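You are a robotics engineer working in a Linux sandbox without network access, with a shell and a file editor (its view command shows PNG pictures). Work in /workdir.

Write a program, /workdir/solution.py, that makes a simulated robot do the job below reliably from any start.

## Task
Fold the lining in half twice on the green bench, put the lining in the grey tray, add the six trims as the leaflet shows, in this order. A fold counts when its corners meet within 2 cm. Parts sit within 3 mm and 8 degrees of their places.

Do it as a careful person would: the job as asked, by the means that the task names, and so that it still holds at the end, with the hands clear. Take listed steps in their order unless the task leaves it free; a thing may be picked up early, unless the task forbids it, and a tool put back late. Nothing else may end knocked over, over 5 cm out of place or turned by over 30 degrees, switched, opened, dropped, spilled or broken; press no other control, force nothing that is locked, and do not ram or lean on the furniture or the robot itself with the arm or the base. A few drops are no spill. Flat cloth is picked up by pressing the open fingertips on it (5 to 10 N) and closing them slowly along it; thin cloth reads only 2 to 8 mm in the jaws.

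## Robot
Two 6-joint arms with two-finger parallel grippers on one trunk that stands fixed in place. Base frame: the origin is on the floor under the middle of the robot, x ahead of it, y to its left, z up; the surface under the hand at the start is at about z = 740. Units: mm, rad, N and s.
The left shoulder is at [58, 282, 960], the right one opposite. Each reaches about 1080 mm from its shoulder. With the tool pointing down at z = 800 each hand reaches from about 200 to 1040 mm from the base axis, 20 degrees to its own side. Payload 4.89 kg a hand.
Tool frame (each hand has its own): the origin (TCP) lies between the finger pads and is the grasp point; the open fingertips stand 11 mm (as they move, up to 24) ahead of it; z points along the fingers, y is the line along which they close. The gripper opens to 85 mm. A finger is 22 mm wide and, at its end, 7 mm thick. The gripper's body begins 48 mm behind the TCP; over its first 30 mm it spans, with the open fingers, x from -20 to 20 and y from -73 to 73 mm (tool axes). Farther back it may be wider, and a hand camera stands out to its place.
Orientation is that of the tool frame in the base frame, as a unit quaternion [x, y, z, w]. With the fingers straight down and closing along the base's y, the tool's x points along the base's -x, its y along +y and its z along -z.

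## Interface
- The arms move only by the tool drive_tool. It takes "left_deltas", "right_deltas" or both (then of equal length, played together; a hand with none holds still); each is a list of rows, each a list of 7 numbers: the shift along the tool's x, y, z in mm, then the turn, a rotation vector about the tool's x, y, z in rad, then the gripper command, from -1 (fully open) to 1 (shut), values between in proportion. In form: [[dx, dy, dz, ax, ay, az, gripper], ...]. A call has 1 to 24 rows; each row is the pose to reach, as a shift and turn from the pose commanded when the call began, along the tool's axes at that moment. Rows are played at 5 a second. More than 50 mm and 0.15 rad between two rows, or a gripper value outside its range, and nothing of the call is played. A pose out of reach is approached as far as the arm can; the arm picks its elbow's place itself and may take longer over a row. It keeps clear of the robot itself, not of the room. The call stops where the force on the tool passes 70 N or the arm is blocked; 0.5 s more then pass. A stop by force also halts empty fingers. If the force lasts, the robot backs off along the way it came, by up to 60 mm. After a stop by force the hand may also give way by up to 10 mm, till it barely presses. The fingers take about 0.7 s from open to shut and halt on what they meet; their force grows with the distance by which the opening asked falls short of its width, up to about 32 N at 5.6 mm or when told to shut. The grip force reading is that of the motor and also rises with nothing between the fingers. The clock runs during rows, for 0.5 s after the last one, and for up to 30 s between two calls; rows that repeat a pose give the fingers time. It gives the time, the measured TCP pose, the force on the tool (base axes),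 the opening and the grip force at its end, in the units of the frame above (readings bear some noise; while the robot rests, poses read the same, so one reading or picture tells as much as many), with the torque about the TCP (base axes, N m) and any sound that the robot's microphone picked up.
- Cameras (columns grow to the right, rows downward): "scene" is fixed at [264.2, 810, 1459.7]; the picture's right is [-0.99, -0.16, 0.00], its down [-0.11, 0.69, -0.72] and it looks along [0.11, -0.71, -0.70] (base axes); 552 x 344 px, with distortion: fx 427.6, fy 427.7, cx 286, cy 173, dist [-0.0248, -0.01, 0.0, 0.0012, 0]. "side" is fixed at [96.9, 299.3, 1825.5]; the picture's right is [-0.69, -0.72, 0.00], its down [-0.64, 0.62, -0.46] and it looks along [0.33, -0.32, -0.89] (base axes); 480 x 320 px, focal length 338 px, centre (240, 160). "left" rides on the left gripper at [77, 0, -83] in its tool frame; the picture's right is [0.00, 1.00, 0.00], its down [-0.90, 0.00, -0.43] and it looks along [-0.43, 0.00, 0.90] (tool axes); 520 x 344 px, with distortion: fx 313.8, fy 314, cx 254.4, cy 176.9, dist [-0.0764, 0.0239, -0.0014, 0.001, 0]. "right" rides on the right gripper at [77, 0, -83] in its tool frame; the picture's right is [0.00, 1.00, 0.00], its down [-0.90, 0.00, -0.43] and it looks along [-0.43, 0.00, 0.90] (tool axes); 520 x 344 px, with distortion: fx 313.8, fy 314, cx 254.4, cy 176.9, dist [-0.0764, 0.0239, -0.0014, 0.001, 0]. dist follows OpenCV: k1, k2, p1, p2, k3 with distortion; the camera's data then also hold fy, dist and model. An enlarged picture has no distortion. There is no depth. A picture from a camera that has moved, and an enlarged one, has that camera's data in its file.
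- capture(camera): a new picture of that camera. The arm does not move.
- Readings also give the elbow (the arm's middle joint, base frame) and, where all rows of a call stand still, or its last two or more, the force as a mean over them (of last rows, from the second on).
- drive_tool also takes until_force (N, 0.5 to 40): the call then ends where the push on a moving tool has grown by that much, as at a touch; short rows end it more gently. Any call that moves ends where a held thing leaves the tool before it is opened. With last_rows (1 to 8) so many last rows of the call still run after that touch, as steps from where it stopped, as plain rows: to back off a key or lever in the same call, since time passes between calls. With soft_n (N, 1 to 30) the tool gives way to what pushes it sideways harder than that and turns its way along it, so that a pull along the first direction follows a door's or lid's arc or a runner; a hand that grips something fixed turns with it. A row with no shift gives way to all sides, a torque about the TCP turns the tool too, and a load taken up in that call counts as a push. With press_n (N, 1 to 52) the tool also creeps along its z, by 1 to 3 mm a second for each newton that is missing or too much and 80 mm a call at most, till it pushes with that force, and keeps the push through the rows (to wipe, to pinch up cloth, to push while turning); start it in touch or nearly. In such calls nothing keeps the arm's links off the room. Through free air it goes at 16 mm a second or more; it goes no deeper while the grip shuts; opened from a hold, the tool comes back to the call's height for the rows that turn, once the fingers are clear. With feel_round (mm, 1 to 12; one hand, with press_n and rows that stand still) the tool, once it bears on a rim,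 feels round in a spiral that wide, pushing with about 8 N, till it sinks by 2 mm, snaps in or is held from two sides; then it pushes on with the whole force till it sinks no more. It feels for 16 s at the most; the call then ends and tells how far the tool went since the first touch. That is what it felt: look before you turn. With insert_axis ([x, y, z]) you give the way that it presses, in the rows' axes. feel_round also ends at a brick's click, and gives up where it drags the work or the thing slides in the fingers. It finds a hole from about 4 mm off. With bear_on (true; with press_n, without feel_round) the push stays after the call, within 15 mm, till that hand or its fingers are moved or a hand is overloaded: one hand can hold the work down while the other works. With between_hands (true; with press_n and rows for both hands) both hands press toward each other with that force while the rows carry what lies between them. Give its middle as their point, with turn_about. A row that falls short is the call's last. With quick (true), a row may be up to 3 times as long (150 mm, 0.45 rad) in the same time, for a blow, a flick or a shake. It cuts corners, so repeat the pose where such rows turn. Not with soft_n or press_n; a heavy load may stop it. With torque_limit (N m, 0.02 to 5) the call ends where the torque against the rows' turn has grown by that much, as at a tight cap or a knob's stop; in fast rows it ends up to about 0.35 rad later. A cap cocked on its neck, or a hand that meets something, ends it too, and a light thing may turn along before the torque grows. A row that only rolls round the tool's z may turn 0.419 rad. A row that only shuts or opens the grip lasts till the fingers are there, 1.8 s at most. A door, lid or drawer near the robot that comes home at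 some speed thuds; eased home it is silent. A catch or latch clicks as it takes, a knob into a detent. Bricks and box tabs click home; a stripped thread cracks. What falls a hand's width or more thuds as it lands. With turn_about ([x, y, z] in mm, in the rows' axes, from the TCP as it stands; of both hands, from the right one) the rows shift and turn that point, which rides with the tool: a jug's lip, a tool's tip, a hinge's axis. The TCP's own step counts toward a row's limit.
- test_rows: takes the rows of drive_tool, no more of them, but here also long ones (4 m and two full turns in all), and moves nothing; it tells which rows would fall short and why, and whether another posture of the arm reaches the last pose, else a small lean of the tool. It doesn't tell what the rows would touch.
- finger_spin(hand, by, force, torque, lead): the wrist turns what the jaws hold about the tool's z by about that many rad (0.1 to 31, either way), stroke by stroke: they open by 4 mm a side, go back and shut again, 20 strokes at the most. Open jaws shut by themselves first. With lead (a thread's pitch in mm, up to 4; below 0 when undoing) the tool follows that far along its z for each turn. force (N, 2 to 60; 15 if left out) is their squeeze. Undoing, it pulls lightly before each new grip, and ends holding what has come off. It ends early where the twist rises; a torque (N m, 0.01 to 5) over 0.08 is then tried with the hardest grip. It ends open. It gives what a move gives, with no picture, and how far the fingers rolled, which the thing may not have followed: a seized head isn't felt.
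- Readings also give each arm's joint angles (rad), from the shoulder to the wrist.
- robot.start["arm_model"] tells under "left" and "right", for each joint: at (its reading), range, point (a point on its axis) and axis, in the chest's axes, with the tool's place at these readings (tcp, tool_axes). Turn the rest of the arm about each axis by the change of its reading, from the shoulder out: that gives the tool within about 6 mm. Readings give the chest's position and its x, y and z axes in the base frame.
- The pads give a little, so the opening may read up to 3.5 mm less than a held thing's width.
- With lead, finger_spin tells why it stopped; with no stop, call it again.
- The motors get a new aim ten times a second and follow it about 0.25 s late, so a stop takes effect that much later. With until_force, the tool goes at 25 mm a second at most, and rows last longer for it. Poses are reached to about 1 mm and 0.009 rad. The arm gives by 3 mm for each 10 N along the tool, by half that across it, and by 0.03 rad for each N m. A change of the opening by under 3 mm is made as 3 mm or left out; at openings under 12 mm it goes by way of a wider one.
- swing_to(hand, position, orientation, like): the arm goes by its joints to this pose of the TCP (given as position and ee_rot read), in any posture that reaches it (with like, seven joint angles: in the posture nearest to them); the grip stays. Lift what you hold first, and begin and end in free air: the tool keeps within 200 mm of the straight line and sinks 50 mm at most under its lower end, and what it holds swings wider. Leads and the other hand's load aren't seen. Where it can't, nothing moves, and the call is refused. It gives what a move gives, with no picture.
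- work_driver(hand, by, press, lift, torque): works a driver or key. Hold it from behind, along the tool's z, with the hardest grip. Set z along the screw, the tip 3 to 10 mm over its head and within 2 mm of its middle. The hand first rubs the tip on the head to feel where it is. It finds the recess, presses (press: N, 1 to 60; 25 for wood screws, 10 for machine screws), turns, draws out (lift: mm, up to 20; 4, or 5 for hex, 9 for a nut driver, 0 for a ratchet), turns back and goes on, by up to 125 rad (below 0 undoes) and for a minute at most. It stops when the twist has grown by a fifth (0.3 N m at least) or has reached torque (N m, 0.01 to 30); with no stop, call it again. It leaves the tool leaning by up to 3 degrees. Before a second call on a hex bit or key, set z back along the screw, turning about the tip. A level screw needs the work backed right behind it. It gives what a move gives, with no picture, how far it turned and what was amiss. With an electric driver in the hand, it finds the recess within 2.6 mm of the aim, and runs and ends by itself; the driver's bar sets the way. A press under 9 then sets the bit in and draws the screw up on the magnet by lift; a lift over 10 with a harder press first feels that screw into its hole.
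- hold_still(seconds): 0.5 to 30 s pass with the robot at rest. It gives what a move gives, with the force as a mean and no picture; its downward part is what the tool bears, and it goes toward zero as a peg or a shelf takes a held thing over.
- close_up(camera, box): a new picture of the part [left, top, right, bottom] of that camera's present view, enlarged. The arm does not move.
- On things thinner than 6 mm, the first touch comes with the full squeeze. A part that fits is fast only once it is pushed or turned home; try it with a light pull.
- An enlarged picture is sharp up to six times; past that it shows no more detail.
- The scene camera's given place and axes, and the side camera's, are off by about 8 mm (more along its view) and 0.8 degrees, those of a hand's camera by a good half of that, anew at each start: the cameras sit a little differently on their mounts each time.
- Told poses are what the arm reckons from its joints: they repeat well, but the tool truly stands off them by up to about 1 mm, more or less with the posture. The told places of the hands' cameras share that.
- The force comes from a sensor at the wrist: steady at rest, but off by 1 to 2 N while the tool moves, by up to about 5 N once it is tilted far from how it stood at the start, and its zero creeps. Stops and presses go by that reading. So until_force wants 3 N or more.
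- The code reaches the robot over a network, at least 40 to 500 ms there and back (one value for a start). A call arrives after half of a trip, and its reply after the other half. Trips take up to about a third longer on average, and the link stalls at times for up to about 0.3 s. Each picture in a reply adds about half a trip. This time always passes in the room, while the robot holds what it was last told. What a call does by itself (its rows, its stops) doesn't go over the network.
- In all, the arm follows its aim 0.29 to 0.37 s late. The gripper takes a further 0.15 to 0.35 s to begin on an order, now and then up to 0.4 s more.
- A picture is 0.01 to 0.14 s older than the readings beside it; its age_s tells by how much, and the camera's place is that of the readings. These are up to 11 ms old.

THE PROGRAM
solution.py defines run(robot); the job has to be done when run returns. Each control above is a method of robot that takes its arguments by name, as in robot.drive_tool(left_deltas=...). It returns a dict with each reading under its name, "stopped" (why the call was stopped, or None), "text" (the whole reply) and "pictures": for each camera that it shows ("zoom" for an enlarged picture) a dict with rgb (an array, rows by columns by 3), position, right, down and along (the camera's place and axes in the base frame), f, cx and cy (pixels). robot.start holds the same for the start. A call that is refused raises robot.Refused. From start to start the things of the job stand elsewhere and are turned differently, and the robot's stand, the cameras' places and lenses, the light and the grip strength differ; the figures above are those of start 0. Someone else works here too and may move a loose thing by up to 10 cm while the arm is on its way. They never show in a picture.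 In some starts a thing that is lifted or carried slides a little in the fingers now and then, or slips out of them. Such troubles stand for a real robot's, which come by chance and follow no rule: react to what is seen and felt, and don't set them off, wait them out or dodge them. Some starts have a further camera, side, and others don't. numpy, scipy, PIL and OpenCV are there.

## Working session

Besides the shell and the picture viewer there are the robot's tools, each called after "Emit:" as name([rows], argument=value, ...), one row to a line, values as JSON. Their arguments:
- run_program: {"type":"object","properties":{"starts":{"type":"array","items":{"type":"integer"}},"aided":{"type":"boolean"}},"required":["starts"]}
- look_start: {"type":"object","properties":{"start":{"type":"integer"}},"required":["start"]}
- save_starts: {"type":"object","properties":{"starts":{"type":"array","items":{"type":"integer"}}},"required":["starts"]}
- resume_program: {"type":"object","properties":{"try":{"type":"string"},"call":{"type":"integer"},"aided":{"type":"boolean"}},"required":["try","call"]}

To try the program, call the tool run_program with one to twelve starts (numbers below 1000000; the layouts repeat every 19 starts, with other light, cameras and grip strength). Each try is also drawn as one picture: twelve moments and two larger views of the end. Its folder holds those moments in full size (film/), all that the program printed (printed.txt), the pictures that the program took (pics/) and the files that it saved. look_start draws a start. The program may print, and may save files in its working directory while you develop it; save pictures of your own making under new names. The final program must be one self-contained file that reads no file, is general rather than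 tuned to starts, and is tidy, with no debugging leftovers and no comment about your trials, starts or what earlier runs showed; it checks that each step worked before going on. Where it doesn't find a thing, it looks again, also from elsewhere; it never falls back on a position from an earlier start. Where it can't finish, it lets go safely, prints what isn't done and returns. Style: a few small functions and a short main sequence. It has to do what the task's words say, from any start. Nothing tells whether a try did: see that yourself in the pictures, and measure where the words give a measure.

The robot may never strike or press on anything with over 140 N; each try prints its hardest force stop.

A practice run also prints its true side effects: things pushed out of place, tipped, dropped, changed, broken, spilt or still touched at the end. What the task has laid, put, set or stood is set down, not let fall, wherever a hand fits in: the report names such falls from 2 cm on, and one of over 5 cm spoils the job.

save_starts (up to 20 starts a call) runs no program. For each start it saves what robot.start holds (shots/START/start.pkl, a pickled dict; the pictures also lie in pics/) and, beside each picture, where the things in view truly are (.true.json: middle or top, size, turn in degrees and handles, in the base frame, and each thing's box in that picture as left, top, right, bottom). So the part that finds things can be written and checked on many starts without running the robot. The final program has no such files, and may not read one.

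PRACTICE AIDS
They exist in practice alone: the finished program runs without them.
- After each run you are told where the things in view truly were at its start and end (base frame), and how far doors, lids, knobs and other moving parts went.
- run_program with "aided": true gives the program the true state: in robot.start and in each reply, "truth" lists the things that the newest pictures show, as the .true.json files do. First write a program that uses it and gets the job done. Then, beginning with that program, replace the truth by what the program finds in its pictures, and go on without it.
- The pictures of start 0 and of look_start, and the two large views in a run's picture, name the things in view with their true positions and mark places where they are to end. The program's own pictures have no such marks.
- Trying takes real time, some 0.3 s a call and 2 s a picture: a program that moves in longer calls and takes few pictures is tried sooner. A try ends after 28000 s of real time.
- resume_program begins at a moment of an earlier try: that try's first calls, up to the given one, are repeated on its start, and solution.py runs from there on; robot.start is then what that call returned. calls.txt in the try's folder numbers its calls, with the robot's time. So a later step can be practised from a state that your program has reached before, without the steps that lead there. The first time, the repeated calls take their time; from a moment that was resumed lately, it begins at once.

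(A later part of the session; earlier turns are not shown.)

```bash
cd /workdir; cat dev/p3_survey.py dev/p4_spread.py dev/p5_fold.py
```

```text
# ---------------------------------------------------------------- the survey

PARK = {'left': np.array([450., 380., TRAVEL]), 'right': np.array([450., -420., TRAVEL])}
SURVEY = [([480, -60, BENCH], 540, 0, 0), ([630, -40, 800], 450, 0, 10), ([600, 40, 800], 420, 60, 30),
          ([630, -40, 800], 380, 0, 45), ([600, -100, 800], 420, -60, 30), ([520, 80, 780], 430, 0, 25)]


def park(rig, *hands):
    """Straight up, then out of the way."""
    rig.rise(hands, TRAVEL - 100)
    for hand in hands:
        rig.move({hand: rig.route(hand, PARK[hand], tool())})


def cells(xy, size):
    """The indices of those places in a map with cells of that size."""
    return tuple(np.moveaxis(np.clip((xy - MAP_ORIGIN) / size + 0.5, 0, MAP_SIZE / size - 1).astype(int), -1, 0))


class Bench:
    """Where the bench is bare (or under the lining): a site for folding, and a spot with room to turn the lining."""

    def __init__(self, views):
        plans = [view.plan(MAP_ORIGIN, MAP_SIZE, BENCH, 4.) for view in views]
        covered = [ndimage.binary_fill_holes(ndimage.binary_dilation(is_lining(plan), iterations=2)) for plan in plans]
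        bare = np.any([ndimage.binary_opening(is_bench(plan)) for plan in plans] + covered, 0)
        bare = largest(ndimage.binary_closing(bare, iterations=2))
        self.clearance = 4 * (ndimage.distance_transform_edt(bare) - ndimage.distance_transform_edt(~bare))
        self.wall = MAP_ORIGIN[1] + 4 * np.median(np.argmax(bare[80:130], 1))
        for depth in range(360, 300, -8):
            fits = np.argwhere(ndimage.minimum_filter(bare, (depth // 4, 109), mode='constant')) * 4 + MAP_ORIGIN
            fits = fits[(fits[:, 1] > -480) & (fits[:, 1] < 0)]
            if len(fits):
                break
        else:
            raise Failed('there is no room on the bench to spread the lining')
        self.site = fits[fits[:, 1] > fits[:, 1].max() - 10].mean(0)
        roomy = np.argwhere(self.clearance >= min(self.clearance.max(), 228)) * 4 + MAP_ORIGIN
        self.spot = roomy[np.argmin(np.linalg.norm(roomy - self.site, axis=1))]
        self.scopes = np.array([[self.scope(MAP_ORIGIN + [x, y]) for y in np.arange(0, MAP_SIZE[1], 10)] for x in np.arange(0, MAP_SIZE[0], 10)])

    def room(self, xy):
        return self.clearance[cells(xy, 4)]

    def scope(self, xy):
        """The room under the right wrist when that hand touches the bench at `xy`; none if the robot, the wall or a thing is in the way."""
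        out = xy - SHOULDER['right']
        if not 185 < np.linalg.norm(out) < REACH or abs(leftward(unit(out)) @ xy) < 215 or self.room(xy) < 10:
            return 0
        centre, forearm, _ = wrist('right', *off_body('right', at(xy, BENCH), tool()))
        return self.room(centre[:2]) * (forearm[1] > self.wall + 85)

    def allows(self, start, end):
        """Whether the right hand can pull the cloth from `start` to `end`."""
        beyond = end + 40 * (end - start) / np.linalg.norm(end - start, axis=-1, keepdims=True)
        way = np.min([self.scopes[cells(start + (end - start) * share, 10)] for share in (0.3, 0.65, 1)], 0)
        return (self.scopes[cells(start, 10)] > 30) & (way > 60) & (self.room(beyond) > 5) & \
            (np.linalg.norm(end - SHOULDER['right'], axis=-1) > 220)


def survey(rig):
    """Finds how each hand's camera really sits, from its pictures of the leaflet and the tray."""
    park(rig, *HANDS)
    views = []
    for hand in HANDS:
        pictures = []
        for shift in (0, -80, 80):
            pictures += [rig.look_at(hand, np.add(target, [0, shift, 0]), *how).picture for target, *how in SURVEY]
            fix = mount_error(pictures)
            if fix is not None:
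                break
        else:
            raise Failed(f'the {hand} camera could not be calibrated')
        rig.fix[hand] = fix
        views += [View(picture, fix) for picture in pictures]
        if hand == 'right':
            views += [rig.look_at(hand, at([x, -500], BENCH), 540) for x in (620, 470)]
        else:
            park(rig, hand)
    return Bench(views)


def find_lining(rig, guess):
    """Looks from above until the whole lining is in the middle of the picture."""
    rig.rise(HANDS, TRAVEL - 100)
    if rig.place('left')[1] < 250:
        park(rig, 'left')
    elsewhere = [np.array(xy, float) for xy in ([450, -450], [450, -100], [600, -550], [450, 100])]
    for beyond in (50, 45, 15, 70, 30, 0, 50, 15):
        spot = np.clip(guess + [beyond, 0], [420, -560], [700, 60])
        lining = Lining(rig.look_at('right', at(spot, BENCH), 535))
        if lining.area and lining.whole and np.linalg.norm(lining.centre - guess) < 70:
            return lining
        if not lining.area and not elsewhere:
            break
        guess = lining.centre if lining.area else elsewhere.pop(0)
    raise Failed('the lining was not found')


# ---------------------------------------------------------------- spreading the lining

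SIGN = {'left': 1, 'right': -1}
INSET = 13.             # the lining is pinched this far from its edge


def slide(rig, start, end):
    """The right hand draws the cloth from `start` to `end` under its fingertips; briskly, as a long touch chatters."""
    axes = max((off_body('right', at(xy, BENCH), tool())[1] for xy in (start, (start + end) / 2, end)), key=lambda a: a[2, 2])
    rig.opening['right'] = 0
    rig.move({'right': [by_tips(at(start, BENCH + height), axes) for height in (160, 40)]})
    rig.go('right', *by_tips(at(start, BENCH + 4 + 8 * abs(axes[2, 0])), axes), step=10)
    shares = [0] * 3 + [*np.linspace(0, 1, 2 + int(np.linalg.norm(end - start) / 13))]
    shifts = [at((end - start) * share, 0) for share in shares] + [at(end - start, 40)]
    rig.press({'right': [[*shift @ axes, 0, 0, 0, 0] for shift in shifts]}, 7)
    rig.shift(['right'], 40 * Z)


def opening_pull(bench, lining, pulled):
    """The start and end of the pull at a tip most likely to open the lining; tips near `pulled` have just had one."""
    options = []
    for corner in lining.corners():
        wanted = np.clip(260 - np.linalg.norm(corner.place - lining.centre), 50, 150) * (1.4 if lining.area < 55000 else 1)
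        start = corner.place + (18 + wanted / 12) * unit(sum(corner.edges))
        fresh = 0.1 if min((np.linalg.norm(start - last) for last in pulled), default=99) < 45 else 1
        for swerve in range(-60, 61, 10):
            way = bearing(heading(unit(-sum(corner.edges)) + unit(corner.place - lining.centre)) + swerve)
            roomy = 1 + np.clip((bench.spot - lining.centre) @ way / 300, -0.5, 0.5)
            worth = fresh * roomy * np.cos(np.radians(swerve)) / (1 + corner.doubt / 3)
            ends = start + np.arange(30, wanted + 1, 10)[:, None] * way
            options += [(-worth * np.linalg.norm(end - start), *start, *end) for end in ends[bench.allows(start, ends)]]
    if not options:
        raise Failed('no corner of the lining is within reach')
    return np.reshape(min(options)[1:], (2, 2))


def awkwardness(bench, middle, course, spare=0):
    """By how much the ends of the middle line lie outside the hands' easy reach, for a fold along `course`."""
    misses = [3 * (np.abs(course) - 50)]
    for hand, nearest in (('left', 300), ('right', 380)):
        xy = middle + SIGN[hand] * bearing(course + 90) * (SIDE / 2 - INSET)
        out = np.linalg.norm(xy - SHOULDER[hand], axis=-1)
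        past_body = np.abs(xy @ leftward(SHOULDER[hand])) / out
        misses += [nearest - out, out - 850, 255 - past_body, 70 - bench.room(xy), bench.wall + 170 - xy[..., 1]]
    return np.maximum(np.add(misses, spare), 0).sum(0)


def tows(lining):
    """Pulls near the open lining's edge, which it follows like a trailer: their start, end and new middle, from its middle; and its turn."""
    for own in [np.roll([way * 0.86, share], k) for way in (1, -1) for share in np.linspace(-0.86, 0.86, 5) for k in (0, 1)]:
        start, outline = np.c_[lining.ahead, lining.across] @ (own * lining.size / 2), lining.outline - lining.middle
        if cv2.pointPolygonTest(outline.astype(np.float32), start, True) < 14:
            continue
        radius = np.linalg.norm(start)
        for skew, length in product(range(-48, 49, 16), (30, 55, 85, 120, 170)):
            way = heading(start) - skew
            if ((outline - start) @ bearing(way)).max() < 45:
                fading = np.exp(-0.9 * (length - 8) * radius / (radius ** 2 + 122 ** 2))
                rest = 2 * np.degrees(np.arctan(np.tan(np.radians(skew / 2)) * fading))
                yield [start, start + length * bearing(way), start + (length - 8) * bearing(way) - radius * bearing(way + rest)], rest - skew


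def towing_pull(bench, lining, ahead):
    """The start and end of the first of the fewest pulls that bring the lining within reach for a fold along `ahead`."""
    moves, turns = map(np.array, zip(*tows(lining)))
    middle, angle, spent, first, best = lining.middle[None], np.zeros(1), np.zeros(1), None, (np.inf, None)
    for _ in range(6):
        ways = middle[:, None, None] + turned(moves, angle[:, None, None])
        old, new = np.nonzero(bench.allows(ways[:, :, 0], ways[:, :, 1]) & (spent[:, None] + 12 < best[0]))
        if not len(old):
            break
        middle, angle, first = ways[old, new, 2], angle[old] + turns[new], ways[0, new, :2] if first is None else first[old]
        rim = middle[:, None] + turned(lining.outline[::50] - lining.middle, angle[:, None])
        spent = spent[old] + 12 + 2 * np.maximum(15 - bench.room(rim).min(1), 0)
        cost = spent + awkwardness(bench, middle, half_turn(heading(ahead) + angle), 15)
        best = min(best, (cost.min(), first[cost.argmin()].tolist()), key=lambda option: option[0])
        order = np.argsort(spent)
        kept = order[np.unique(np.round(np.c_[middle / 25, angle / 5])[order], axis=0, return_index=True)[1]]
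        middle, angle, spent, first = middle[kept], angle[kept], spent[kept], first[kept]
    return opening_pull(bench, lining, []) if best[1] is None else np.array(best[1])


def folding_ways(lining):
    """The directions for the first fold, the better one first: there the twill makes the inner layer fall short, so that it nests."""
    ways = sorted((lining.ahead, lining.across), key=lambda way: -lining.twill(bearing(heading(way) + 45)))
    return [bearing(half_turn(heading(way))) for way in ways]


def middle_line(lining, ahead):
    """The ends of the middle line across `ahead`, each measured from a flat corner; None if the lining is too rumpled."""
    square = np.c_[ahead, leftward(ahead)]
    outline = (lining.outline - lining.middle) @ square
    half, ends = np.ptp(outline, axis=0) / 2, {}
    sharp = [(*(corner.place - lining.middle) @ square, 10 if corner.doubt > 1.2 else 20) for corner in lining.corners() if corner.doubt < 2.5]
    for hand in HANDS:
        marks = np.array([along for along, aside, skew in sharp if SIGN[hand] * aside > half[1] - skew - 4 and abs(along) > half[0] - skew])
        edge = outline[(np.abs(outline[:, 0]) < 50) & (SIGN[hand] * outline[:, 1] > 0), 1]
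        if np.abs(2 * half - SIDE - 2).max() > 8 or not len(marks) or np.abs(edge).min() < half[1] - 12:
            return None
        along = np.average(marks - np.sign(marks) * (SIDE / 2 - 1.5), weights=np.exp((np.abs(marks) - SIDE / 2) / 6))
        ends[hand] = lining.edge(lining.middle + along * ahead, SIGN[hand] * leftward(ahead))
    return ends


def spread_out(rig, bench):
    """Pulls the lining flat and within reach, and tells the ends of its middle line. A tucked corner falls open in the fold."""
    lining, pulled, idle, towed = find_lining(rig, bench.spot), [], 0, 0
    for _ in range(26):
        ways = folding_ways(lining)
        ahead = ways[idle > 4 and not middle_line(lining, ways[0]) and bool(middle_line(lining, ways[1]))]
        ends = middle_line(lining, ahead)
        if ends and awkwardness(bench, lining.middle, heading(ahead)) <= 3 * towed:
            return ends
        area, guess, towed = lining.area, lining.centre, towed + bool(ends)
        try:
            tow = ends or (idle % 2 and lining.area > 0.6 * SIDE ** 2)
            start, end = towing_pull(bench, lining, ahead) if tow else opening_pull(bench, lining, pulled[-2:])
            slide(rig, start, end)
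            pulled, guess = pulled + [end], guess + (end - start) / 2
        except Failed:
            put_down(rig)
        lining = find_lining(rig, guess)
        idle = 0 if lining.area > area + 2500 else idle + (not ends)
    raise Failed('the lining could not be spread flat')


# ---------------------------------------------------------------- taking cloth

def pinch(rig, poses, opening, drift=0., first=7):
    """Presses the open fingertips on the cloth and closes them slowly along it; a pose is (place, axes).

    With a drift of 1 or -1, one finger stays where it is and the other one goes all the way.
    """
    openings = [opening] * 6 + [*np.linspace(opening, 0, min(int(opening / 4) + 2, 16))[1:], 0, 0, 0]
    for force in (first, 10.5, 10.5):
        rig.opening.update(dict.fromkeys(poses, opening))
        for heights, step in (((200, 30) if force == first else (30,), 48), ((3,), 8)):
            rig.move({hand: [by_tips(at(xy, BENCH + h), axes) for h in heights] for hand, (xy, axes) in poses.items()}, step=step)
        rig.press({hand: [[0, drift * (opening - now) / 2, 0, 0, 0, 0, now] for now in openings] for hand in poses}, force)
        rig.grip(poses, 0, 0)
        note('pressed')
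        poses = {hand: pose for hand, pose in poses.items() if rig.gap(hand) < 0.8}
        if not poses:
            return
        rig.shift(poses, 25 * Z)
    raise Failed('the lining could not be pinched up')


def holding(rig, hands):
    if min(rig.gap(hand) for hand in hands) < 0.8:
        raise Failed('the lining is not in the fingers')


def put_down(rig):
    """Lowers whatever cloth the hands still hold, lets go of it and draws the hands back."""
    shut = [hand for hand in HANDS if rig.opening[hand] < 15]
    held = [hand for hand in shut if rig.gap(hand) > 0.8]
    drop = min((rig.tips(hand)[2] - BENCH - 15 for hand in held), default=0)
    with suppress(Failed):
        if drop > 80:
            rig.shift(held, -Z * (drop - 80), step=30)
        if drop > 3:
            rig.shift(held, -Z * min(drop, 80), until_force=5)
    with suppress(Failed):
        if shut:
            rig.grip(shut, 10, 20, 30, 30, 30)
    close = np.linalg.norm(rig.place('left') - rig.place('right')) < 260
    for hand, other in (HANDS, HANDS[::-1]):
        with suppress(Failed):
            if rig.place(hand)[2] < TRAVEL - 120:
                apart = unit((rig.place(hand) - rig.place(other)) * [1, 1, 0]) * 50 * close
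                back = rig.place(hand) - 45 * rig.axes(hand)[:, 2]
                rig.move({hand: [(back, None), (back + apart + 50 * Z, None)]}, step=15)


# ---------------------------------------------------------------- folding the lining

def first_fold(rig, bench, ends):
    """Lifts the lining by the ends of its middle line and drapes it towards the robot; tells where the crease ends."""
    across = ends['left'] - ends['right']
    half = np.linalg.norm(across) / 2
    pinch(rig, {hand: (end - SIGN[hand] * unit(across) * INSET, tool(heading(across) - 90 - 90 * SIGN[hand]))
                for hand, end in ends.items()}, 42.)
    crease = np.array([max(370, bench.site[0] - 115), bench.site[1]])

    def poses(hand, *way):
        return [off_body(hand, at(crease + [x, SIGN[hand] * (half - INSET)], BENCH + height),
                         turn(Y, -trail * (hand == 'right')) @ tool(-90 * SIGN[hand])) for x, height, trail in way]

    rig.move({hand: [(rig.place(hand) + 155 * Z, None), *poses(hand, (215, 148, 0))] for hand in HANDS}, step=15)
    rig.wait(1.5)
    holding(rig, HANDS)
    note('hang')
    rig.move({hand: poses(hand, (135, 118, 3), (40, 32, 10), (0, 8, 10)) for hand in HANDS}, step=20)
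    end = rig.tips('left')[:2]
    rig.grip(HANDS, 8, 14, 24, 24, 24)
    rig.move({hand: [(rig.place(hand) - rig.axes(hand)[:, 2] * 45, None)] for hand in HANDS}, step=8)
    return end


def is_strip(lining):
    return np.abs(lining.size - [SIDE / 2 + 3, SIDE + 4]).max() < 9 and lining.fill > 0.94


def raise_end(rig, end):
    """The right hand takes the standing crease at its left end and lifts it; tells where the two corners stand out."""
    rig.opening['right'] = 44
    rig.move({'right': [by_tips(at(end, BENCH + height), tool(90)) for height in (150, 30)]})
    rig.go('right', *by_tips(at(end, BENCH + 5), tool(90)), step=8)
    rig.grip(['right'], *np.linspace(44, 0, 8)[1:], 0, 0, 0)
    if rig.gap('right') < 0.8:
        rig.shift(['right'], 25 * Z)
        pinch(rig, {'right': (end - [4, 0], tool(90))}, 38., -1)
    lift = [by_tips(at(end, BENCH) + [68 * k * k, -58 * k * k, 134 * k],
                    turn(Y, -20 * k) @ turn(X, 32 * k) @ tool(90)) for k in (1 / 3, 2 / 3, 1)]
    for attempt in range(3):
        rig.move({'right': lift[1::-1] + lift[1:] if attempt else lift}, step=10)
        holding(rig, ['right'])
        corner, parted = sight_corners(rig)
        if parted < 18:
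            break
    return corner


def sight_corners(rig):
    """Where the raised corners are, seen from two sides, and how far they have parted."""
    top = rig.tips('right') - INSET * rig.axes('right')[:, 0]
    guess = top + 135 * rig.axes('right')[:, 2]
    rig.opening['left'] = 60
    rig.go('left', guess + [0, 150, 190], tool(45, -25))
    places, rays, parted = [], [], 0
    for aside in (-15, 115):
        rig.go('left', guess + [aside, 75, 125], tool(90, -42))
        rig.wait()
        view = rig.look('left')
        tips = hanging_tips(view, guess)
        places, rays = places + [view.place], rays + [unit(tips.mean(0))]
        parted = max(parted, np.linalg.norm(np.ptp(tips, axis=0)) * np.linalg.norm(guess - view.place))
    corner, miss = meeting(places, rays)
    note('corner', corner, round(miss), round(parted), top)
    if miss > 12 or abs(np.linalg.norm(corner - top) - 140) > 25:
        raise Failed('the corners of the lining were not found')
    return corner, parted


def take_corners(rig, corner):
    """The left hand takes both layers beside the raised corners; tells how far from the corners it holds them."""
    top = rig.tips('right') - INSET * rig.axes('right')[:, 0]
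    pointing = tool(-100, 60)[:, 2]

    def grasp(back):
        down = unit(corner - top)
        up = -unit(down - pointing * (down @ pointing))
        return by_tips(corner - 30 * down + pointing * (20 - back), np.c_[up, np.cross(pointing, up), pointing])

    rig.go('left', *grasp(45), step=30)
    rig.go('left', *grasp(0), step=8)
    rig.grip(['left'], *np.linspace(60, 0, 10)[1:], 0, 0, 0)
    holding(rig, HANDS)
    note('held', rig)
    return np.abs((corner - rig.tips('left')) @ rig.axes('left'))[[0, 2]]


def sight_tail(rig, guess):
    """The outer corner of the strip's end that lies on the bench, and the direction of that end."""
    rig.wait()
    seen = Lining(rig.look('left'), BENCH + 3)
    corner = min(seen.corners(), key=lambda c: np.linalg.norm(c.place - guess)) if seen.area else None
    if corner is None or np.linalg.norm(corner.place - guess) > 45:
        raise Failed('the other end of the lining was not seen')
    edges = [unit(corner.place - seen.outline[(corner.index + k) % len(seen.outline)]) for k in (-70, 70)]
    return corner.place, max(edges, key=lambda edge: edge[0])


def second_fold(rig, bench, strip, inset):
    """Draws the strip towards the tray by its held end, and lays this end on the other."""
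    width = np.linalg.norm(rig.tips('left') - rig.tips('right')) - 3

    def tips(xy, height, over, trail, ahead=X[:2], slack=0):
        """Both hands' fingertips and axes; `over` is how far the end has been turned over, in degrees."""
        square = turn(Z, heading(ahead))
        return {'left': (at(xy, BENCH + height), square @ turn(Y, 11) @ turn(X, trail) @ tool()),
                'right': (at(xy - ahead * (width - slack), BENCH + height + 2),
                          square @ turn(Y, np.interp(over, [135, 170], [-18, -10])) @ tool(90 - over))}

    def carry(*stages):
        rig.move({hand: [by_tips(*stage[hand]) for stage in stages] for hand in HANDS}, step=12)
        holding(rig, HANDS)

    x = strip.edge(strip.middle, strip.ahead)[0] - inset[0]
    tail = np.array([x + inset[0], np.clip(-200, *bench.site[1] + [-40, 35])])
    start = {hand: (rig.tips(hand), rig.axes(hand)) for hand in HANDS}
    level = tips(np.array([x, start['right'][0][1] + 20]), 115, 55, -30)
    stages = []
    for k in np.linspace(0.2, 1, 5):
        mixed = {hand: start[hand][0] * (1 - k) + level[hand][0] * k for hand in HANDS}
        mixed['left'] = mixed['right'] + unit(mixed['left'] - mixed['right']) * width
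        stages.append({hand: (mixed[hand], blend(start[hand][1], level[hand][1], k)) for hand in HANDS})
    carry(*stages, tips(np.array([x, tail[1] + 170]), 150, 70, -15), tips(np.array([x, tail[1] + 150]), 185, 85, -2))
    corner, ahead = sight_tail(rig, tail)
    trail = next(t for t in range(30, -1, -3) if t < 3 or np.linalg.norm(
        wrist('left', *by_tips(*tips(corner - [inset[0], -inset[1]], 12, 180, t, ahead)['left']))[0][:2] - SHOULDER['left']) < REACH)
    for leg, stages in enumerate(([(130, 140, 100, 0.2, 0), (65, 100, 135, 0.5, 0.5), (35, 62, 155, 0.8, 1)],
                                  [(12, 38, 172, 1, 1), (0, 12, 180, 1, 1)])):
        if leg:
            corner, ahead = sight_tail(rig, corner)
        back = leftward(ahead)
        goal = corner - ahead * (inset[0] + 2.5) + back * (inset[1] + 6)
        note('tail', corner, heading(ahead), width, inset, trail)
        carry(*[tips(goal + back * short, height, over, trail * share, ahead, 9 * slack) for short, height, over, share, slack in stages])
    note('down', rig)
    rig.grip(['right'], 8, 14, 20, 20, 20)
    out = -unit(rig.axes('right')[:, 2] + 0.2 * at(ahead, 0))
    rig.shift(['right'], 45 * out, step=6)
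    rig.shift(['right'], 60 * Z)
    rig.go('right', *off_body('right', rig.tips('right') + [-75, 0, 50], rig.axes('right')))
    rig.shift(['right'], 120 * Z)
    rig.grip(['left'], 8, 14, 20, 20, 20)
    rig.move({'left': [by_tips(*tips(goal - back * way, height, 180, trail * share, ahead)['left']) for way, height, share in ((25, 20, 1), (45, 25, 0.5))]}, step=5)
    rig.shift(['left'], 40 * Z, step=10)
    rig.move({'left': [(rig.place('left') + [20, 30, 80], None), (rig.place('left') + [40, 300, 200], tool())]})
    return corner + (back - ahead) * SIDE / 4


def is_packet(lining, fill=0.88):
    return np.abs(lining.size - SIDE / 2 - 3).max() < 18 and lining.fill > fill


def put_in_tray(rig, packet, home, back):
    """Gathers the packet's spine between the fingers and draws it over the tray's wall, to lie at `home`."""
    spine = packet.edge(packet.middle, packet.across)
    depth, opening = 61., 69.
    axes = tool(heading(packet.ahead))
    pinch(rig, {'left': (spine + packet.across * (opening / 2 - depth), turn(at(packet.ahead, 0), -2) @ axes)}, opening, -1, 12)
    held = rig.tips('left')[:2]
    end, square = home + back * (packet.size[1] / 2 - depth + 18), tool(heading(back) - 90)
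    note('stage', 'shut')
    rig.move({'left': [by_tips(at(held + packet.across * far, BENCH + height), axes) for far, height in ((5, 25), (25, 50))]}, step=12)
    note('stage', 'up')
    rig.move({'left': [by_tips(at(end - back * short, BENCH + height), square) for short, height in ((150, 50), (40, 42), (0, 16))]}, step=12)
    holding(rig, ['left'])
    note('stage', 'in')
    rig.grip(['left'], 8, 14, 20, 26, 26, 26)
    rig.shift(['left'], 80 * Z, step=15)


def stroke(rig, packet, back):
    """One fingertip holds the packet's spine down while the other one draws the top layer flat."""
    centre, axes = packet.edge(packet.middle - 40 * leftward(back), back) - 36 * back, tool(heading(back) - 90)
    rig.opening['left'] = 50
    rig.go('left', *by_tips(at(centre, BENCH + 55), axes))
    rig.go('left', *by_tips(at(centre, BENCH + 10), axes), step=10)
    openings = [50] * 7 + [*np.linspace(50, OPEN, 10)[1:], OPEN, OPEN]
    rig.press({'left': [[0, (50 - now) / 2, 0, 0, 0, 0, now] for now in openings]}, 14)
    rig.shift(['left'], 50 * Z, step=15)
```

```bash
cd /workdir; cat dev/p6_trimsee.py; tail -40 runs/087_start609/log.txt | cut -c1-260
```

```text
# ---------------------------------------------------------------- seeing the tray and the trims

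PLATE = 757.            # height of the tray's plate, which carries the pegs
RANDOM = np.random.default_rng(0)


def ring(radius, z, count, centre=(0, 0), span=180):
    """An edge is a list of short strokes, each a pair of points."""
    return [[at(centre + radius * bearing(a + more), z) for more in (-1, 1)] for a in (np.arange(count) * 2 + 1) * span / count - span]


def line(start, end, count):
    return [[np.add(start, np.subtract(end, start) * (k + more) / count) for more in (0.4, 0.6)] for k in range(count)]


def frame(xs, ys, z, count):
    corners = [(xs[0], ys[0], z), (xs[1], ys[0], z), (xs[1], ys[1], z), (xs[0], ys[1], z)]
    return sum((line(corners[k - 1], corners[k], count) for k in range(4)), [])


def flanks(upper, lower, count):
    """The sides of a round thing, between two (radius, z); x points towards the camera."""
    return sum((line((0, way * upper[0], upper[1]), (0, way * lower[0], lower[1]), count) for way in (1, -1)), [])


class Shape:
    """A thing in its own frame: its edges, and points that have its colour. A trim's origin is the middle of its top."""

    def __init__(self, name, edges, colour=None, body=(), width=0., height=0., round_=True):
        self.name, self.edges, self.colour, self.body = name, np.array(edges), colour, np.array(body)
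        self.width, self.height, self.round = width, height, round_


def spool(name, colour, radii, height):
    edges = sum((ring(radius, 0, 24) for radius in radii), ring(radii[0], -height, 12, span=80))
    return Shape(name, edges + flanks((radii[0], 0), (radii[0], -height), 4), colour,
                 np.mean(ring(0.7 * radii[0], -height / 4, 12), 1), 2 * radii[0], height)


WEBBING = spool('webbing roll', 'black', (28, 11.2, 9), 25)
ZIP_TAPE = spool('zip tape roll', 'blue', (25, 8.4, 6), 30)
BOBBIN = spool('bobbin', 'white', (12.6, 2.9), 11.5)
THREAD = 'red', np.mean(ring(7, -5.75, 12), 1)      # what a bobbin shows when it stands on its rim
CONE = Shape('thread cone', ring(11.1, 0, 20) + ring(6.5, 0, 12) + ring(11.1, -8.5, 8, span=80) + ring(17.5, -14, 16) +
             ring(23.5, -67, 10, span=80) + ring(21.5, -72, 8, span=80) + ring(21.5, -78, 8, span=80) +
             flanks((17.5, -14), (23.5, -67), 10), 'red', np.mean(ring(15, -40, 12), 1), 38, 78)
BUCKLE = Shape('buckle', frame((-16, 16), (-32, 32), 0, 10) + frame((-16, 16), (-32, 32), -10, 8) +
               frame((-13.5, 13.5), (19, 28.6), 0, 4) + frame((-13.5, 13.5), (-19, -28.6), 0, 4), 'dark',
               np.mean(frame((-13, 13), (-17, 17), -2, 3), 1), 33, 10.3, False)
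PEGS = [(130, 85, 35, 6.5), (133, 0, 51, 4), (130, -85, 34, 3.4), (74, 40, 20, 1.3), (74, 95, 20, 1.3)]
POCKET = np.array([75., -45.])
COMPARTMENT = np.array([-60., 0., -11.])
TRAY = Shape('tray', frame((-165, 45), (-125, 125), 10, 16) + line((40, -120, 10), (40, 120, 10), 10) +
             line((165, -125, 0), (165, 125, 0), 20) + sum((line((55, y, 0), (165, y, 0), 10) for y in (-125, 125)), []) +
             sum((ring(radius, z, 8, (x, y)) for x, y, z, radius in PEGS), []) +
             sum((frame(POCKET[0] + np.array([-a, a]), POCKET[1] + np.array([-b, b]), 8.2, 4)
                  for a, b in ((17.15, 32.8), (20, 35.7))), []), round_=False)


def tints(rgb, grey):
    """Where a picture has each trim's colour, judged against the grey of the tray."""
    red, green, blue = np.moveaxis(np.log((cv2.GaussianBlur(rgb, (0, 0), 1.) + 4.) / (grey + 4)), -1, 0)
    plain = (np.abs(red - blue) < 0.25) & (green - red < 0.17)
    return {'black': plain & (green < -0.6), 'dark': plain & (green < 0.15), 'white': plain & (green > -0.5),
            'blue': (blue - red > 0.7) & (blue > green), 'red': red - green > 0.55}


def sample(image, pixels):
    flat = np.clip(pixels, -9, 9999).astype(np.float32).reshape(len(pixels), -1, 2)
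    return cv2.remap(image, flat, None, cv2.INTER_LINEAR, borderMode=cv2.BORDER_REPLICATE).reshape(*pixels.shape[:-1], -1)


def match(views, shape, places, axes, reach):
    """For each pose, how well the pictures change across the shape's edges (0 to 1), looking `reach` to either side."""
    total = count = 0
    for view in views:
        facing = axes
        if shape.round:
            side = np.cross(axes[..., 2], view.place - places + 1e-3)
            side /= np.linalg.norm(side, axis=1, keepdims=True)
            facing = np.stack([np.cross(side, axes[..., 2]), side, axes[..., 2]], -1)
        strokes = view.pixels(places[:, None] + shape.edges.reshape(-1, 3) @ np.swapaxes(facing, 1, 2))
        middle, along = (strokes[:, ::2] + strokes[:, 1::2]) / 2, strokes[:, ::2] - strokes[:, 1::2]
        step = max(round(2 * reach * view.lens[0, 0] / np.linalg.norm(places.mean(0) - view.place)) / 2, 1.)
        along *= step / (np.linalg.norm(along, axis=-1, keepdims=True) + 1e-9)
        shade = view.shade(step / 2)
        cross, run = (np.linalg.norm(sample(shade, middle + way) - sample(shade, middle - way), axis=-1)
                      for way in (along[..., ::-1] * [1, -1], along))
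        shown = view.shows(middle)
        total, count = total + np.sum(shown * np.maximum(cross - run, 0) / (cross + 0.3), 1), count + shown.sum(1)
    return total / np.maximum(count, 60)


class Sighting:
    """A shape at a pose, refined until its edges lie on those in the pictures; `doubt` is in mm and degrees."""

    def __init__(self, views, shape, place, axes, doubt, finest=0.3):
        self.shape, self.place, self.axes = shape, place, axes
        self.refine(views, doubt, finest)

    def refine(self, views, doubt, finest=0.3):
        shape, place, axes = self.shape, self.place, self.axes
        centre, spread = np.zeros(6), np.diag(np.square(doubt, dtype=float))
        for reach in [*np.geomspace(max(doubt[0], finest), finest, 10)] + [finest] * 4:
            tries = RANDOM.multivariate_normal(centre, spread, 240, check_valid='ignore')
            scores = match(views, shape, place + tries[:, :3], Rotation.from_rotvec(tries[:, 3:], degrees=True).as_matrix() @ axes, reach)
            best = tries[np.argsort(-scores)[:30]]
            centre, spread = best.mean(0), 0.8 * (best - centre).T @ (best - centre) / 30 + 0.15 * spread
        self.score = scores.max()
        self.place, self.axes = place + centre[:3], Rotation.from_rotvec(centre[3:], degrees=True).as_matrix() @ axes
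        self.up = self.axes[:, 2]
        self.tilt = np.degrees(np.arccos(np.clip(self.up[2], -1, 1)))
        self.middle = self.place - self.up * shape.height / 2

    def point(self, own):
        return self.place + np.asarray(own) @ self.axes.T

    def cloud(self):
        return self.point(self.shape.edges.mean(1))


def grid(xs, ys, step):
    return np.stack(np.meshgrid(np.arange(*xs, step), np.arange(*ys, step)), -1).reshape(-1, 2)


def likeliest(places, scores, count, apart):
    """The indices of the best scores whose places lie that far apart."""
    scores, chosen = scores.copy(), []
    while len(chosen) < count and len(scores) and scores.max() > 0:
        chosen.append(np.argmax(scores))
        scores[np.linalg.norm(places - places[chosen[-1]], axis=1) < apart] = 0
    return chosen


def tray_in(views):
    """The tray, wherever it stands in front of the robot."""
    xy = grid((330, 640), (-60, 340), 6)
    places, turns = np.c_[xy, np.full(len(xy), PLATE)], [turn(Z, yaw) for yaw in range(-20, 21, 4)]
    scores = np.array([match(views, TRAY, places, axes[None], 4) for axes in turns])
    return max((Sighting(views, TRAY, places[k], turns[scores[:, k].argmax()], (3, 3, 0, 0, 0, 1.5), 1)
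                for k in likeliest(places, scores.max(0), 4, 12)), key=lambda tray: tray.score)


def trims_in(views, shape, grey, spots, toppled):
    """Where among `spots` such a trim may be, the likeliest first; with `toppled`, also on its side."""
    masks = [tints(view.rgb, grey) for view in views]

    def coloured(places, axes):
        colour, body = THREAD if shape is BOBBIN and abs(axes[0, 2, 2]) < 0.5 else (shape.colour, shape.body)
        pixels = [view.pixels(places[:, None] + body @ np.swapaxes(axes, 1, 2)) for view in views]
        return np.max([np.mean(sample(np.float32(mask[colour]), uv)[..., 0] * view.shows(uv), 1)
                       for view, mask, uv in zip(views, masks, pixels)], 0)

    rests = [(turn(Z, yaw), shape.height) for yaw in (range(1) if shape.round else range(0, 180, 12))]
    rests += [(turn(Z, yaw) @ turn(Y, 93), shape.width / 2) for yaw in range(0, 360, 15) if shape.round and toppled]
    poses = []
    for axes, height in rests:
        places = np.c_[spots, np.full(len(spots), BENCH + 7 + height)]
        places = places[coloured(places, axes[None]) > 0.6]
        if len(places):
            scores = match(views, shape, places, np.tile(axes, (len(places), 1, 1)), 3)
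            poses += [(scores[k], places[k], axes) for k in likeliest(places, scores, 6, 20)]
    if not poses:
        return []
    scores, places, axes = map(np.array, zip(*poses))
    found = [Sighting(views, shape, places[k], axes[k], (3, 3, 6, 8, 8, 6), 1) for k in likeliest(places, scores, 4, 20)]
    for trim in found:
        trim.score *= min(coloured(trim.place[None], trim.axes[None])[0] / 0.8, 1)
    return sorted(found, key=lambda trim: -trim.score)
  [461 s125 t794] seated <tra 0.51 [470.5 119.7 757.4] t0 err[  0.5  -0.3 -16.6] t0 y-0.0/0.0> <bob 0.51 [544.6 215.3 763.5] t1 err[ 0.6  0.3 -0.5] t0> [-0.   0.6  0.3] -2.57
RESULT bobbin 793.6
[422-461 s125 t794 r1093] add_trim  Sighting{'place': '[470.5 119.7 757.4]', 'score': '0.5', 'up': '[ 0. -0.  1.]', 'tilt': '0.0', 'middle': '[470.5 119.7 757.4]', 'grey': '[173.  178.  191.5]'} ((Shape{'name': 'webbing roll', 'colour': 'black', 'width': '56',
  [476 s131 t814] guess <buc 0.50 [315.5 346.7 763.5] t5 err[2.5 0.7 6.5] t9> <buc 0.47 [313.8 346.9 756. ] t11 err[ 0.8  0.9 -1. ] t9>
  [477 s131 t814] grasp 50 53.44 -21.83 47.47
  [479 s132 t821] again <buc 0.56 [314.5 346.4 754.4] t15 err[ 1.5  0.4 -2.6] t9> [ 0.4 -0.6 -1.7]
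  [481 s132 t826] gripped -0.52 32.8
  [482 s132 t826] aside 4.33 [435.4 490.  767. ] [-0.3  0.1 -0.9] -15.0
    !call 485 drive_tool [('until_force', 4)] stopped=stopped in row 1 (left hand): the force on the tool changed by as much as w []
  [504 s138 t858] guess <buc 0.48 [428.6 492.8 742.8] t8 err[ 0.6  0.8 -3.2] t0> <buc 0.49 [428.5 492.2 745.6] t1 err[ 0.5  0.2 -0.4] t0>
  [505 s138 t858] grasp 0 3.21 -14.52 174.45
  [507 s139 t864] again <buc 0.51 [429.2 491.9 744.6] t1 err[ 1.2 -0.1 -1.4] t0> [ 0.7 -0.4 -1.1]
  [509 s139 t870] gripped 0.07 32.5
  [510 s139 t870] seat -90.03 6.41
  [514 s140 t878] inhand <buc 0.48 [546.6  76.9 790.4] t6 err[-0.4  0.9  4.4] t1> [ 1.7 -1.2 14.2] [ 0.4 -0.  15. ] [-5.7 -0.3] 1.79
  [514 s140 t878] tray <tra 0.28 [470.1 119.  757.4] t0 err[  0.1  -1.  -16.6] t0 y-0.0/0.0> [-0.4 -0.7  0. ]
    !call 516 drive_tool [('until_force', 6)] stopped=stopped in row 1 (left hand): the force on the tool changed by as much as w []
  [516 s140 t882] down2 [-0.  -0.3  5.3] [0.9 2.  0.4] True
  [517 s140 t886] felt {} [ 0.2 -0.2  4.9] [-0.3  3.2  9. ]
    !call 518 drive_tool [('press_n', 9), ('feel_round', 4)] stopped=None ['the left tool went since the first touch: [0.0, 0.5, 0.0]']
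  [518 s140 t903] felt {'feel_round': 4} [0.3 0.5 4.7] [0.4 0.3 5. ]
  [521 s141 t906] inhand <buc 0.47 [545.6  74.6 783.6] t3 err[-0.4 -1.4  0.6] t0> [-0.3 -0.  17.5] [ 0.4 -0.  15. ] [-3.2  0.8] 1.49
  [521 s141 t906] tray <tra 0.31 [469.7 119.2 757.4] t0 err[ -0.3  -0.8 -16.6] t0 y-0.5/0.0> [-0.8 -0.4  0. ]
    !call 523 drive_tool [('until_force', 6)] stopped=stopped in row 1 (left hand): the force on the tool changed by as much as w []
  [523 s141 t909] down2 [ 0.3 -0.3  5. ] [ 1.4  1.9 -0.1] True
  [524 s141 t913] felt {} [ 0.6 -0.2  4.5] [0.2 3.6 9.2]
    !call 525 drive_tool [('press_n', 9), ('feel_round', 4)] stopped=None ['the left tool went since the first touch: [0.3, 0.3, 0.0]']
  [525 s141 t930] felt {'feel_round': 4} [0.8 0.  4.6] [-0.7  0.8  7.1]
  [528 s142 t933] inhand <buc 0.46 [544.   75.9 785.7] t5 err[-1.   0.9  3.7] t0> [ 1.4 -0.9 14.8] [ 0.4 -0.  15. ] [-4.8  0.8] 1.69
  [528 s142 t933] tray <tra 0.32 [469.7 119.  757.4] t0 err[ -0.3  -1.  -16.6] t0 y-0.7/0.0> [-0.2 -0.5  0. ]
    !call 530 drive_tool [('until_force', 6)] stopped=stopped in row 1 (left hand): the force on the tool changed by as much as w []
  [530 s142 t937] down2 [-0.1 -0.2  4.9] [ 1.5  1.5 -0.6] True
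  [531 s142 t940] felt {} [ 0.3 -0.2  4.6] [-0.1  2.9  8.8]
    !call 532 drive_tool [('press_n', 9), ('feel_round', 4)] stopped=None ['the left tool went since the first touch: [0.7, 0.2, 0.0]']
  [532 s142 t957] felt {'feel_round': 4} [0.9 0.2 4.5] [1.  2.8 6.5]
  [534 s142 t959] aside 8.92 [444.  579.6 765.3] [ 0. -0. -1.] -90.0
    !call 537 drive_tool [('until_force', 4)] stopped=stopped in row 1 (left hand): the force on the tool changed by as much as w []
  [550 s146 t986] seated <tra 0.52 [470.5 119.9 758.3] t0 err[  0.5  -0.1 -15.7] t0 y-1.0/-1.0> <buc 0.28 [543.8  73.  763.4] t4 err[  99.8 -506.    17.4] t0> [-0.9 -1.  -0. ] 0.01
RESULT buckle 986.5
[461-550 s146 t986 r1321] add_trim  Sighting{'place': '[470.5 119.9 758.3]', 'score': '0.5', 'up': '[-0. -0.  1.]', 'tilt': '0.0', 'middle': '[470.5 119.9 758.3]', 'grey': '[173.  178.  191.5]'} ((Shape{'name': 'webbing roll', 'colour': 'black', 'width': '56',
```

```bash
cd /workdir; for d in runs/08[2-7]_start*; do echo -n "$d: "; awk '/RESULT bobbin/{n++} n>=2' $d/log.txt | grep -E "down2|felt|seated" | sed -E 's/<tra[^>]*>//' | cut -c1-130 | tr '\n' ';' | cut -c1-330; echo; done | head -80; ls runs/087_start609/pics | tail -22
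```

```text
runs/082_start551: 
runs/082_start552: 
runs/082_start553: 
runs/082_start554: 
runs/082_start555: 
runs/082_start556: 
runs/082_start557: 
runs/082_start558: 
runs/082_start559: 
runs/082_start560: 
runs/082_start561: 
runs/082_start562: 
runs/083_start563: 
runs/083_start564: 
runs/083_start565:   [478 s126 t898] down2 [ 0.4 -0.   1.6] [ 0.6 -0.8  2.4] True;  [490 s130 t914] seated  <buc 0.52 [493.7 125.7 762.1] t6 err[ 0.7  0.7 -1.9] t0> [0.6 1.5 0.4] -0.18;

runs/083_start566:   [431 s115 t725] down2 [-0.4 -0.6  8.8] [0.5 0.  0.1] True;  [432 s115 t728] felt {} [ 0.6 -0.7  7.8] [-1.5  1.3  8.8];  [433 s115 t731] felt {'feel_round': 4} [1.3 0.7 0.4] [ 0.2  0.1 -0.1];  [445 s119 t746] seated  <buc 0.51 [543.3  76.4 762.6] t2 err[ 0.3  0.4 -1.4] t0> [0.6 1.2 0.1] 0.28;

runs/083_start567:   [486 s122 t728] down2 [-0.  -0.   2.1] [-0.4 -0.5  0.3] True;  [498 s126 t741] seated  <buc 0.55 [543.9  76.5 763. ] t1 err[-0.1  0.5 -1. ] t0> [-0.4  1.2  0.1] 0.13;

runs/083_start568:   [500 s124 t1005] down2 [-0.4  0.4  0.8] [-0.1  0.1  1.5] True;  [512 s128 t1023] seated  <buc 0.45 [493.8 127.8 763.4] t6 err[ 0.8  2.8 -0.6] t0> [-0.6  1.7  0.5] -0.03;

runs/083_start569:   [429 s115 t699] down2 [0.2 0.  8.1] [ 0.7  0.4 -0.3] True;  [430 s115 t703] felt {} [ 0.8 -0.3  7.1] [0.4 0.6 7.8];  [431 s115 t707] felt {'feel_round': 4} [ 0.6 -1.1  0.6] [ 0.8 -0.1  0.5];  [443 s119 t721] seated  <buc 0.50 [544.3  75.8 762.9] t3 err[-0.7  1.8 -1.1] t0> [ 0.6 -0.6  0.6] 0.03;

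runs/083_start570: 
runs/083_start571:   [519 s137 t798] down2 [ 0.1 -0.2  7.2] [-0.5 -0.8  1.3] True;  [520 s137 t802] felt {} [ 0.1 -0.5  6.9] [-3.4  0.6  9.7];  [521 s137 t807] felt {'feel_round': 4} [-0.6 -1.  -0.5] [0.  0.3 1.9];  [533 s141 t820] seated  <buc 0.50 [543.9  76.  762.6] t2 err[-1.1  0.  -1.4] t0> [-0.3  1.5  0. ] -0.71;

runs/083_start572:   [478 s124 t721] down2 [ 0.6 -0.1  9.2] [0.  0.3 1. ] True;  [479 s124 t725] felt {} [ 0.8 -0.4  9.1] [-0.3 -0.4  7.4];  [480 s124 t729] felt {'feel_round': 4} [-1.9 -0.3  1.5] [-0.2  0.9  1.8];  [492 s128 t742] seated  <buc 0.52 [491.8 123.8 760.7] t5 err[ 0.8 -0.2 -3.3] t0> [ 0.   0.6 -2. ] 0.5;

runs/083_start573:   [425 s111 t695] down2 [-0.1  0.2  1.3] [1.6 0.1 1.7] True;  [437 s115 t709] seated  <buc 0.53 [591.7  25.2 762.4] t2 err[-0.3  0.2 -1.6] t0> [ 0.5 -0.6  0.8] -0.12;

runs/083_start574:   [484 s123 t721] down2 [0.2 0.3 0.8] [1.5 0.4 0.7] True;  [496 s127 t734] seated  <buc 0.49 [492.  125.9 763.3] t4 err[ 0.   1.9 -0.7] t0> [-0.4  1.5  0.2] 0.34;

runs/084_start575: 
runs/084_start576: 
runs/084_start577: 
runs/084_start578: 
runs/084_start579: 
runs/084_start580: 
runs/084_start581: 
runs/084_start582: 
runs/084_start583: 
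runs/084_start584: 
runs/084_start585: 
runs/084_start586: 
runs/085_start580: 
runs/086_start589: 
runs/086_start590:   [483 s132 t692] down2 [0.2 0.1 0.5] [-0.8  0.1  2.5] False;  [495 s136 t706] seated  <buc 0.49 [542.8  75.8 762.6] t1 err[ 0.8  0.8 -1.4] t0> [-0.2  1.1 -0.1] 0.03;

runs/086_start591: 
runs/086_start592:   [439 s114 t656] down2 [-0.5 -0.1  1.1] [-0.2  1.   0.8] True;  [451 s118 t668] seated  <buc 0.53 [595.8  27.5 762.7] t2 err[ 0.8  0.5 -1.3] t0> [1.  1.6 0.9] 0.07;

runs/086_start593:   [523 s132 t1028] down2 [ 0.4 -0.4 -0.7] [ 0.4 -0.3  1.7] False;  [535 s136 t1046] seated  <buc 0.52 [491.9 120.6 762.7] t2 err[-0.1 -1.4 -1.3] t0> [ 0.9  1.3 -0.7] -0.48;

runs/086_start594:   [538 s140 t821] down2 [ 0.3 -0.3  9.2] [-0.4 -0.7 -0.5] True;  [539 s140 t824] felt {} [ 0.7 -0.2  6.9] [-0.3 -0.7  8.7];  [540 s140 t827] felt {'feel_round': 4} [ 0.5 -0.4  1.5] [-0.2 -0.8  1.2];  [552 s144 t840] seated  <buc 0.55 [494.1 126.5 762.8] t2 err[ 0.1  0.5 -1.2] t0> [-0.   1.3  0.4] 0.62;

runs/086_start595:   [675 s181 t1317] down2 [ 0.9 -0.1 10.4] [ 0.4  0.1 -0.5] True;  [676 s181 t1321] felt {} [ 0.1 -0.6  6.9] [-1.1  0.   9.1];  [677 s181 t1326] felt {'feel_round': 4} [ 0.1 -1.   1.4] [ 0.4 -0.5  0.5];  [689 s185 t1343] seated  <buc 0.51 [494.7  23.7 762.5] t1 err[ 0.7 -0.3 -1.5] t0> [ 0.2 -0.8  1.2] -0.46;

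runs/086_start596:   [495 s129 t753] down2 [-0.3  0.4  7.6] [ 0.  -0.5  0.1] True;  [496 s129 t757] felt {} [ 0.2 -0.2  0.8] [ 0.8 -1.6  8. ];  [508 s133 t770] seated  <buc 0.51 [491.9  24.7 762.6] t4 err[-1.1 -0.3 -1.4] t0> [0.9 1.5 0. ] 0.15;

runs/086_start597:   [498 s133 t992] down2 [0.1 0.4 8.3] [-0.3 -1.   1.8] True;  [499 s133 t996] felt {} [0.1 0.1 8.1] [-1.6 -0.6  7.6];  [500 s133 t1001] felt {'feel_round': 4} [-1.1 -0.8  1.1] [-0.3 -1.1  1.2];  [512 s137 t1019] seated  <buc 0.52 [544.8  74.1 761. ] t5 err[ 0.8 -0.9 -3. ] t0> [ 0.9  0.9 -1.1] 0.36;

runs/086_start598:   [475 s122 t727] down2 [ 0.3 -0.1  0.8] [ 0.7  0.8 -0.3] True;  [487 s126 t740] seated  <buc 0.51 [493.4 175.6 762.2] t2 err[ 0.4  0.6 -1.8] t0> [ 1.3 -0.9 -0.1] 0.06;

runs/086_start599:   [487 s126 t738] down2 [-0.4  0.1  0.2] [ 0.  -1.1  1.8] True;  [499 s130 t752] seated  <buc 0.54 [541.5  75.7 762.4] t2 err[-0.5  0.7 -1.6] t0> [-0.6  1.8  1.1] 0.09;

runs/086_start600:   [503 s124 t793] down2 [-0.6 -0.5 12.9] [0.3 0.2 0. ] True;  [504 s124 t797] felt {} [-0.1 -0.5 11.5] [-1.2  0.8  7.4];  [505 s124 t803] felt {'feel_round': 4} [-2.1  1.8  3.5] [0.7 0.3 1. ];  [517 s128 t816] seated  <buc 0.51 [492.3 122.4 762.5] t3 err[ 0.3 -1.6 -1.5] t0> [-0.6 -1.2 -0.2] 0.03;

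runs/087_start601:   [528 s139 t875] down2 [ 0.3 -0.9  1.3] [-0.1  1.7  0.4] True;  [540 s143 t889] seated  <buc 0.49 [544.5  74.8 761.6] t2 err[ 0.5  0.8 -2.4] t0> [ 0.9 -1.  -0.4] 0.02;

runs/087_start602:   [497 s127 t854] down2 [ 0.6 -0.   8.7] [-1.  -0.7  2. ] True;  [498 s127 t857] felt {} [ 0.6 -0.2  8.5] [-2.1  0.2  8.7];  [499 s127 t862] felt {'feel_round': 4} [-1.4  0.8  0.8] [-0.7 -0.8  2. ];  [511 s131 t878] seated  <buc 0.46 [491.5 126.7 763. ] t2 err[-0.5 -0.3 -1. ] t0> [ 0.3 -0.5 -0.4] -0.6;

runs/087_start603:   [490 s122 t840] down2 [-0.2 -0.   7.2] [-0.1 -1.3 -0.6] True;  [491 s122 t843] felt {} [ 0.6 -0.1  3.7] [-1.8 -1.7  7.5];  [492 s122 t860] felt {'feel_round': 4} [ 1.2 -5.   0.1] [4.6 0.2 6.2];  [504 s126 t875] seated  <buc 0.49 [494.5 124.7 762.6] t3 err[-0.5  0.7 -1.4] t0> [ 0.2 -0.6  0.7] 0.14;

runs/087_start604:   [458 s118 t939] down2 [ 0.1  1.  14.4] [0.1 0.7 1. ] True;  [459 s118 t943] felt {} [ 0.9  0.6 13.4] [0.1 1.6 9.7];  [460 s118 t960] felt {'feel_round': 4} [ 0.2  4.3 10.8] [-4.6  1.  10.2];  [465 s119 t967] down2 [ 0.4 -0.  11. ] [ 0.2 -0.1  2.8] True;  [466 s119 t971] felt {} [ 0.4 -0.3 10.7] [0.1 0.4 9.2];  [467 s119 t976] 

runs/087_start605:   [494 s128 t773] down2 [-0.5 -0.3  8.8] [-0.2  0.5  1.1] True;  [495 s128 t777] felt {} [ 0.4 -0.1  3.4] [0.1 0.2 0.2];  [507 s132 t790] seated  <buc 0.51 [542.8  73.6 761.8] t2 err[-0.2 -0.4 -2.2] t0> [-0.7 -0.9  0.4] 0.25;

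runs/087_start606:   [497 s125 t790] down2 [-0.2  0.2  2.7] [ 1.4 -0.6  1.1] True;  [509 s129 t803] seated  <buc 0.49 [494.4 125.4 762.7] t2 err[-0.6  0.4 -1.3] t0> [-0.  -0.7  0. ] 0.4;

552_zoom.json
552_zoom.png
555_left.json
555_left.png
556_zoom.json
556_zoom.png
560_left.json
560_left.png
567_left.json
567_left.png
574_left.json
574_left.png
582_left.json
582_left.png
600_left.json
600_left.png
601_zoom.json
601_zoom.png
604_left.json
604_left.png
605_zoom.json
605_zoom.png
```

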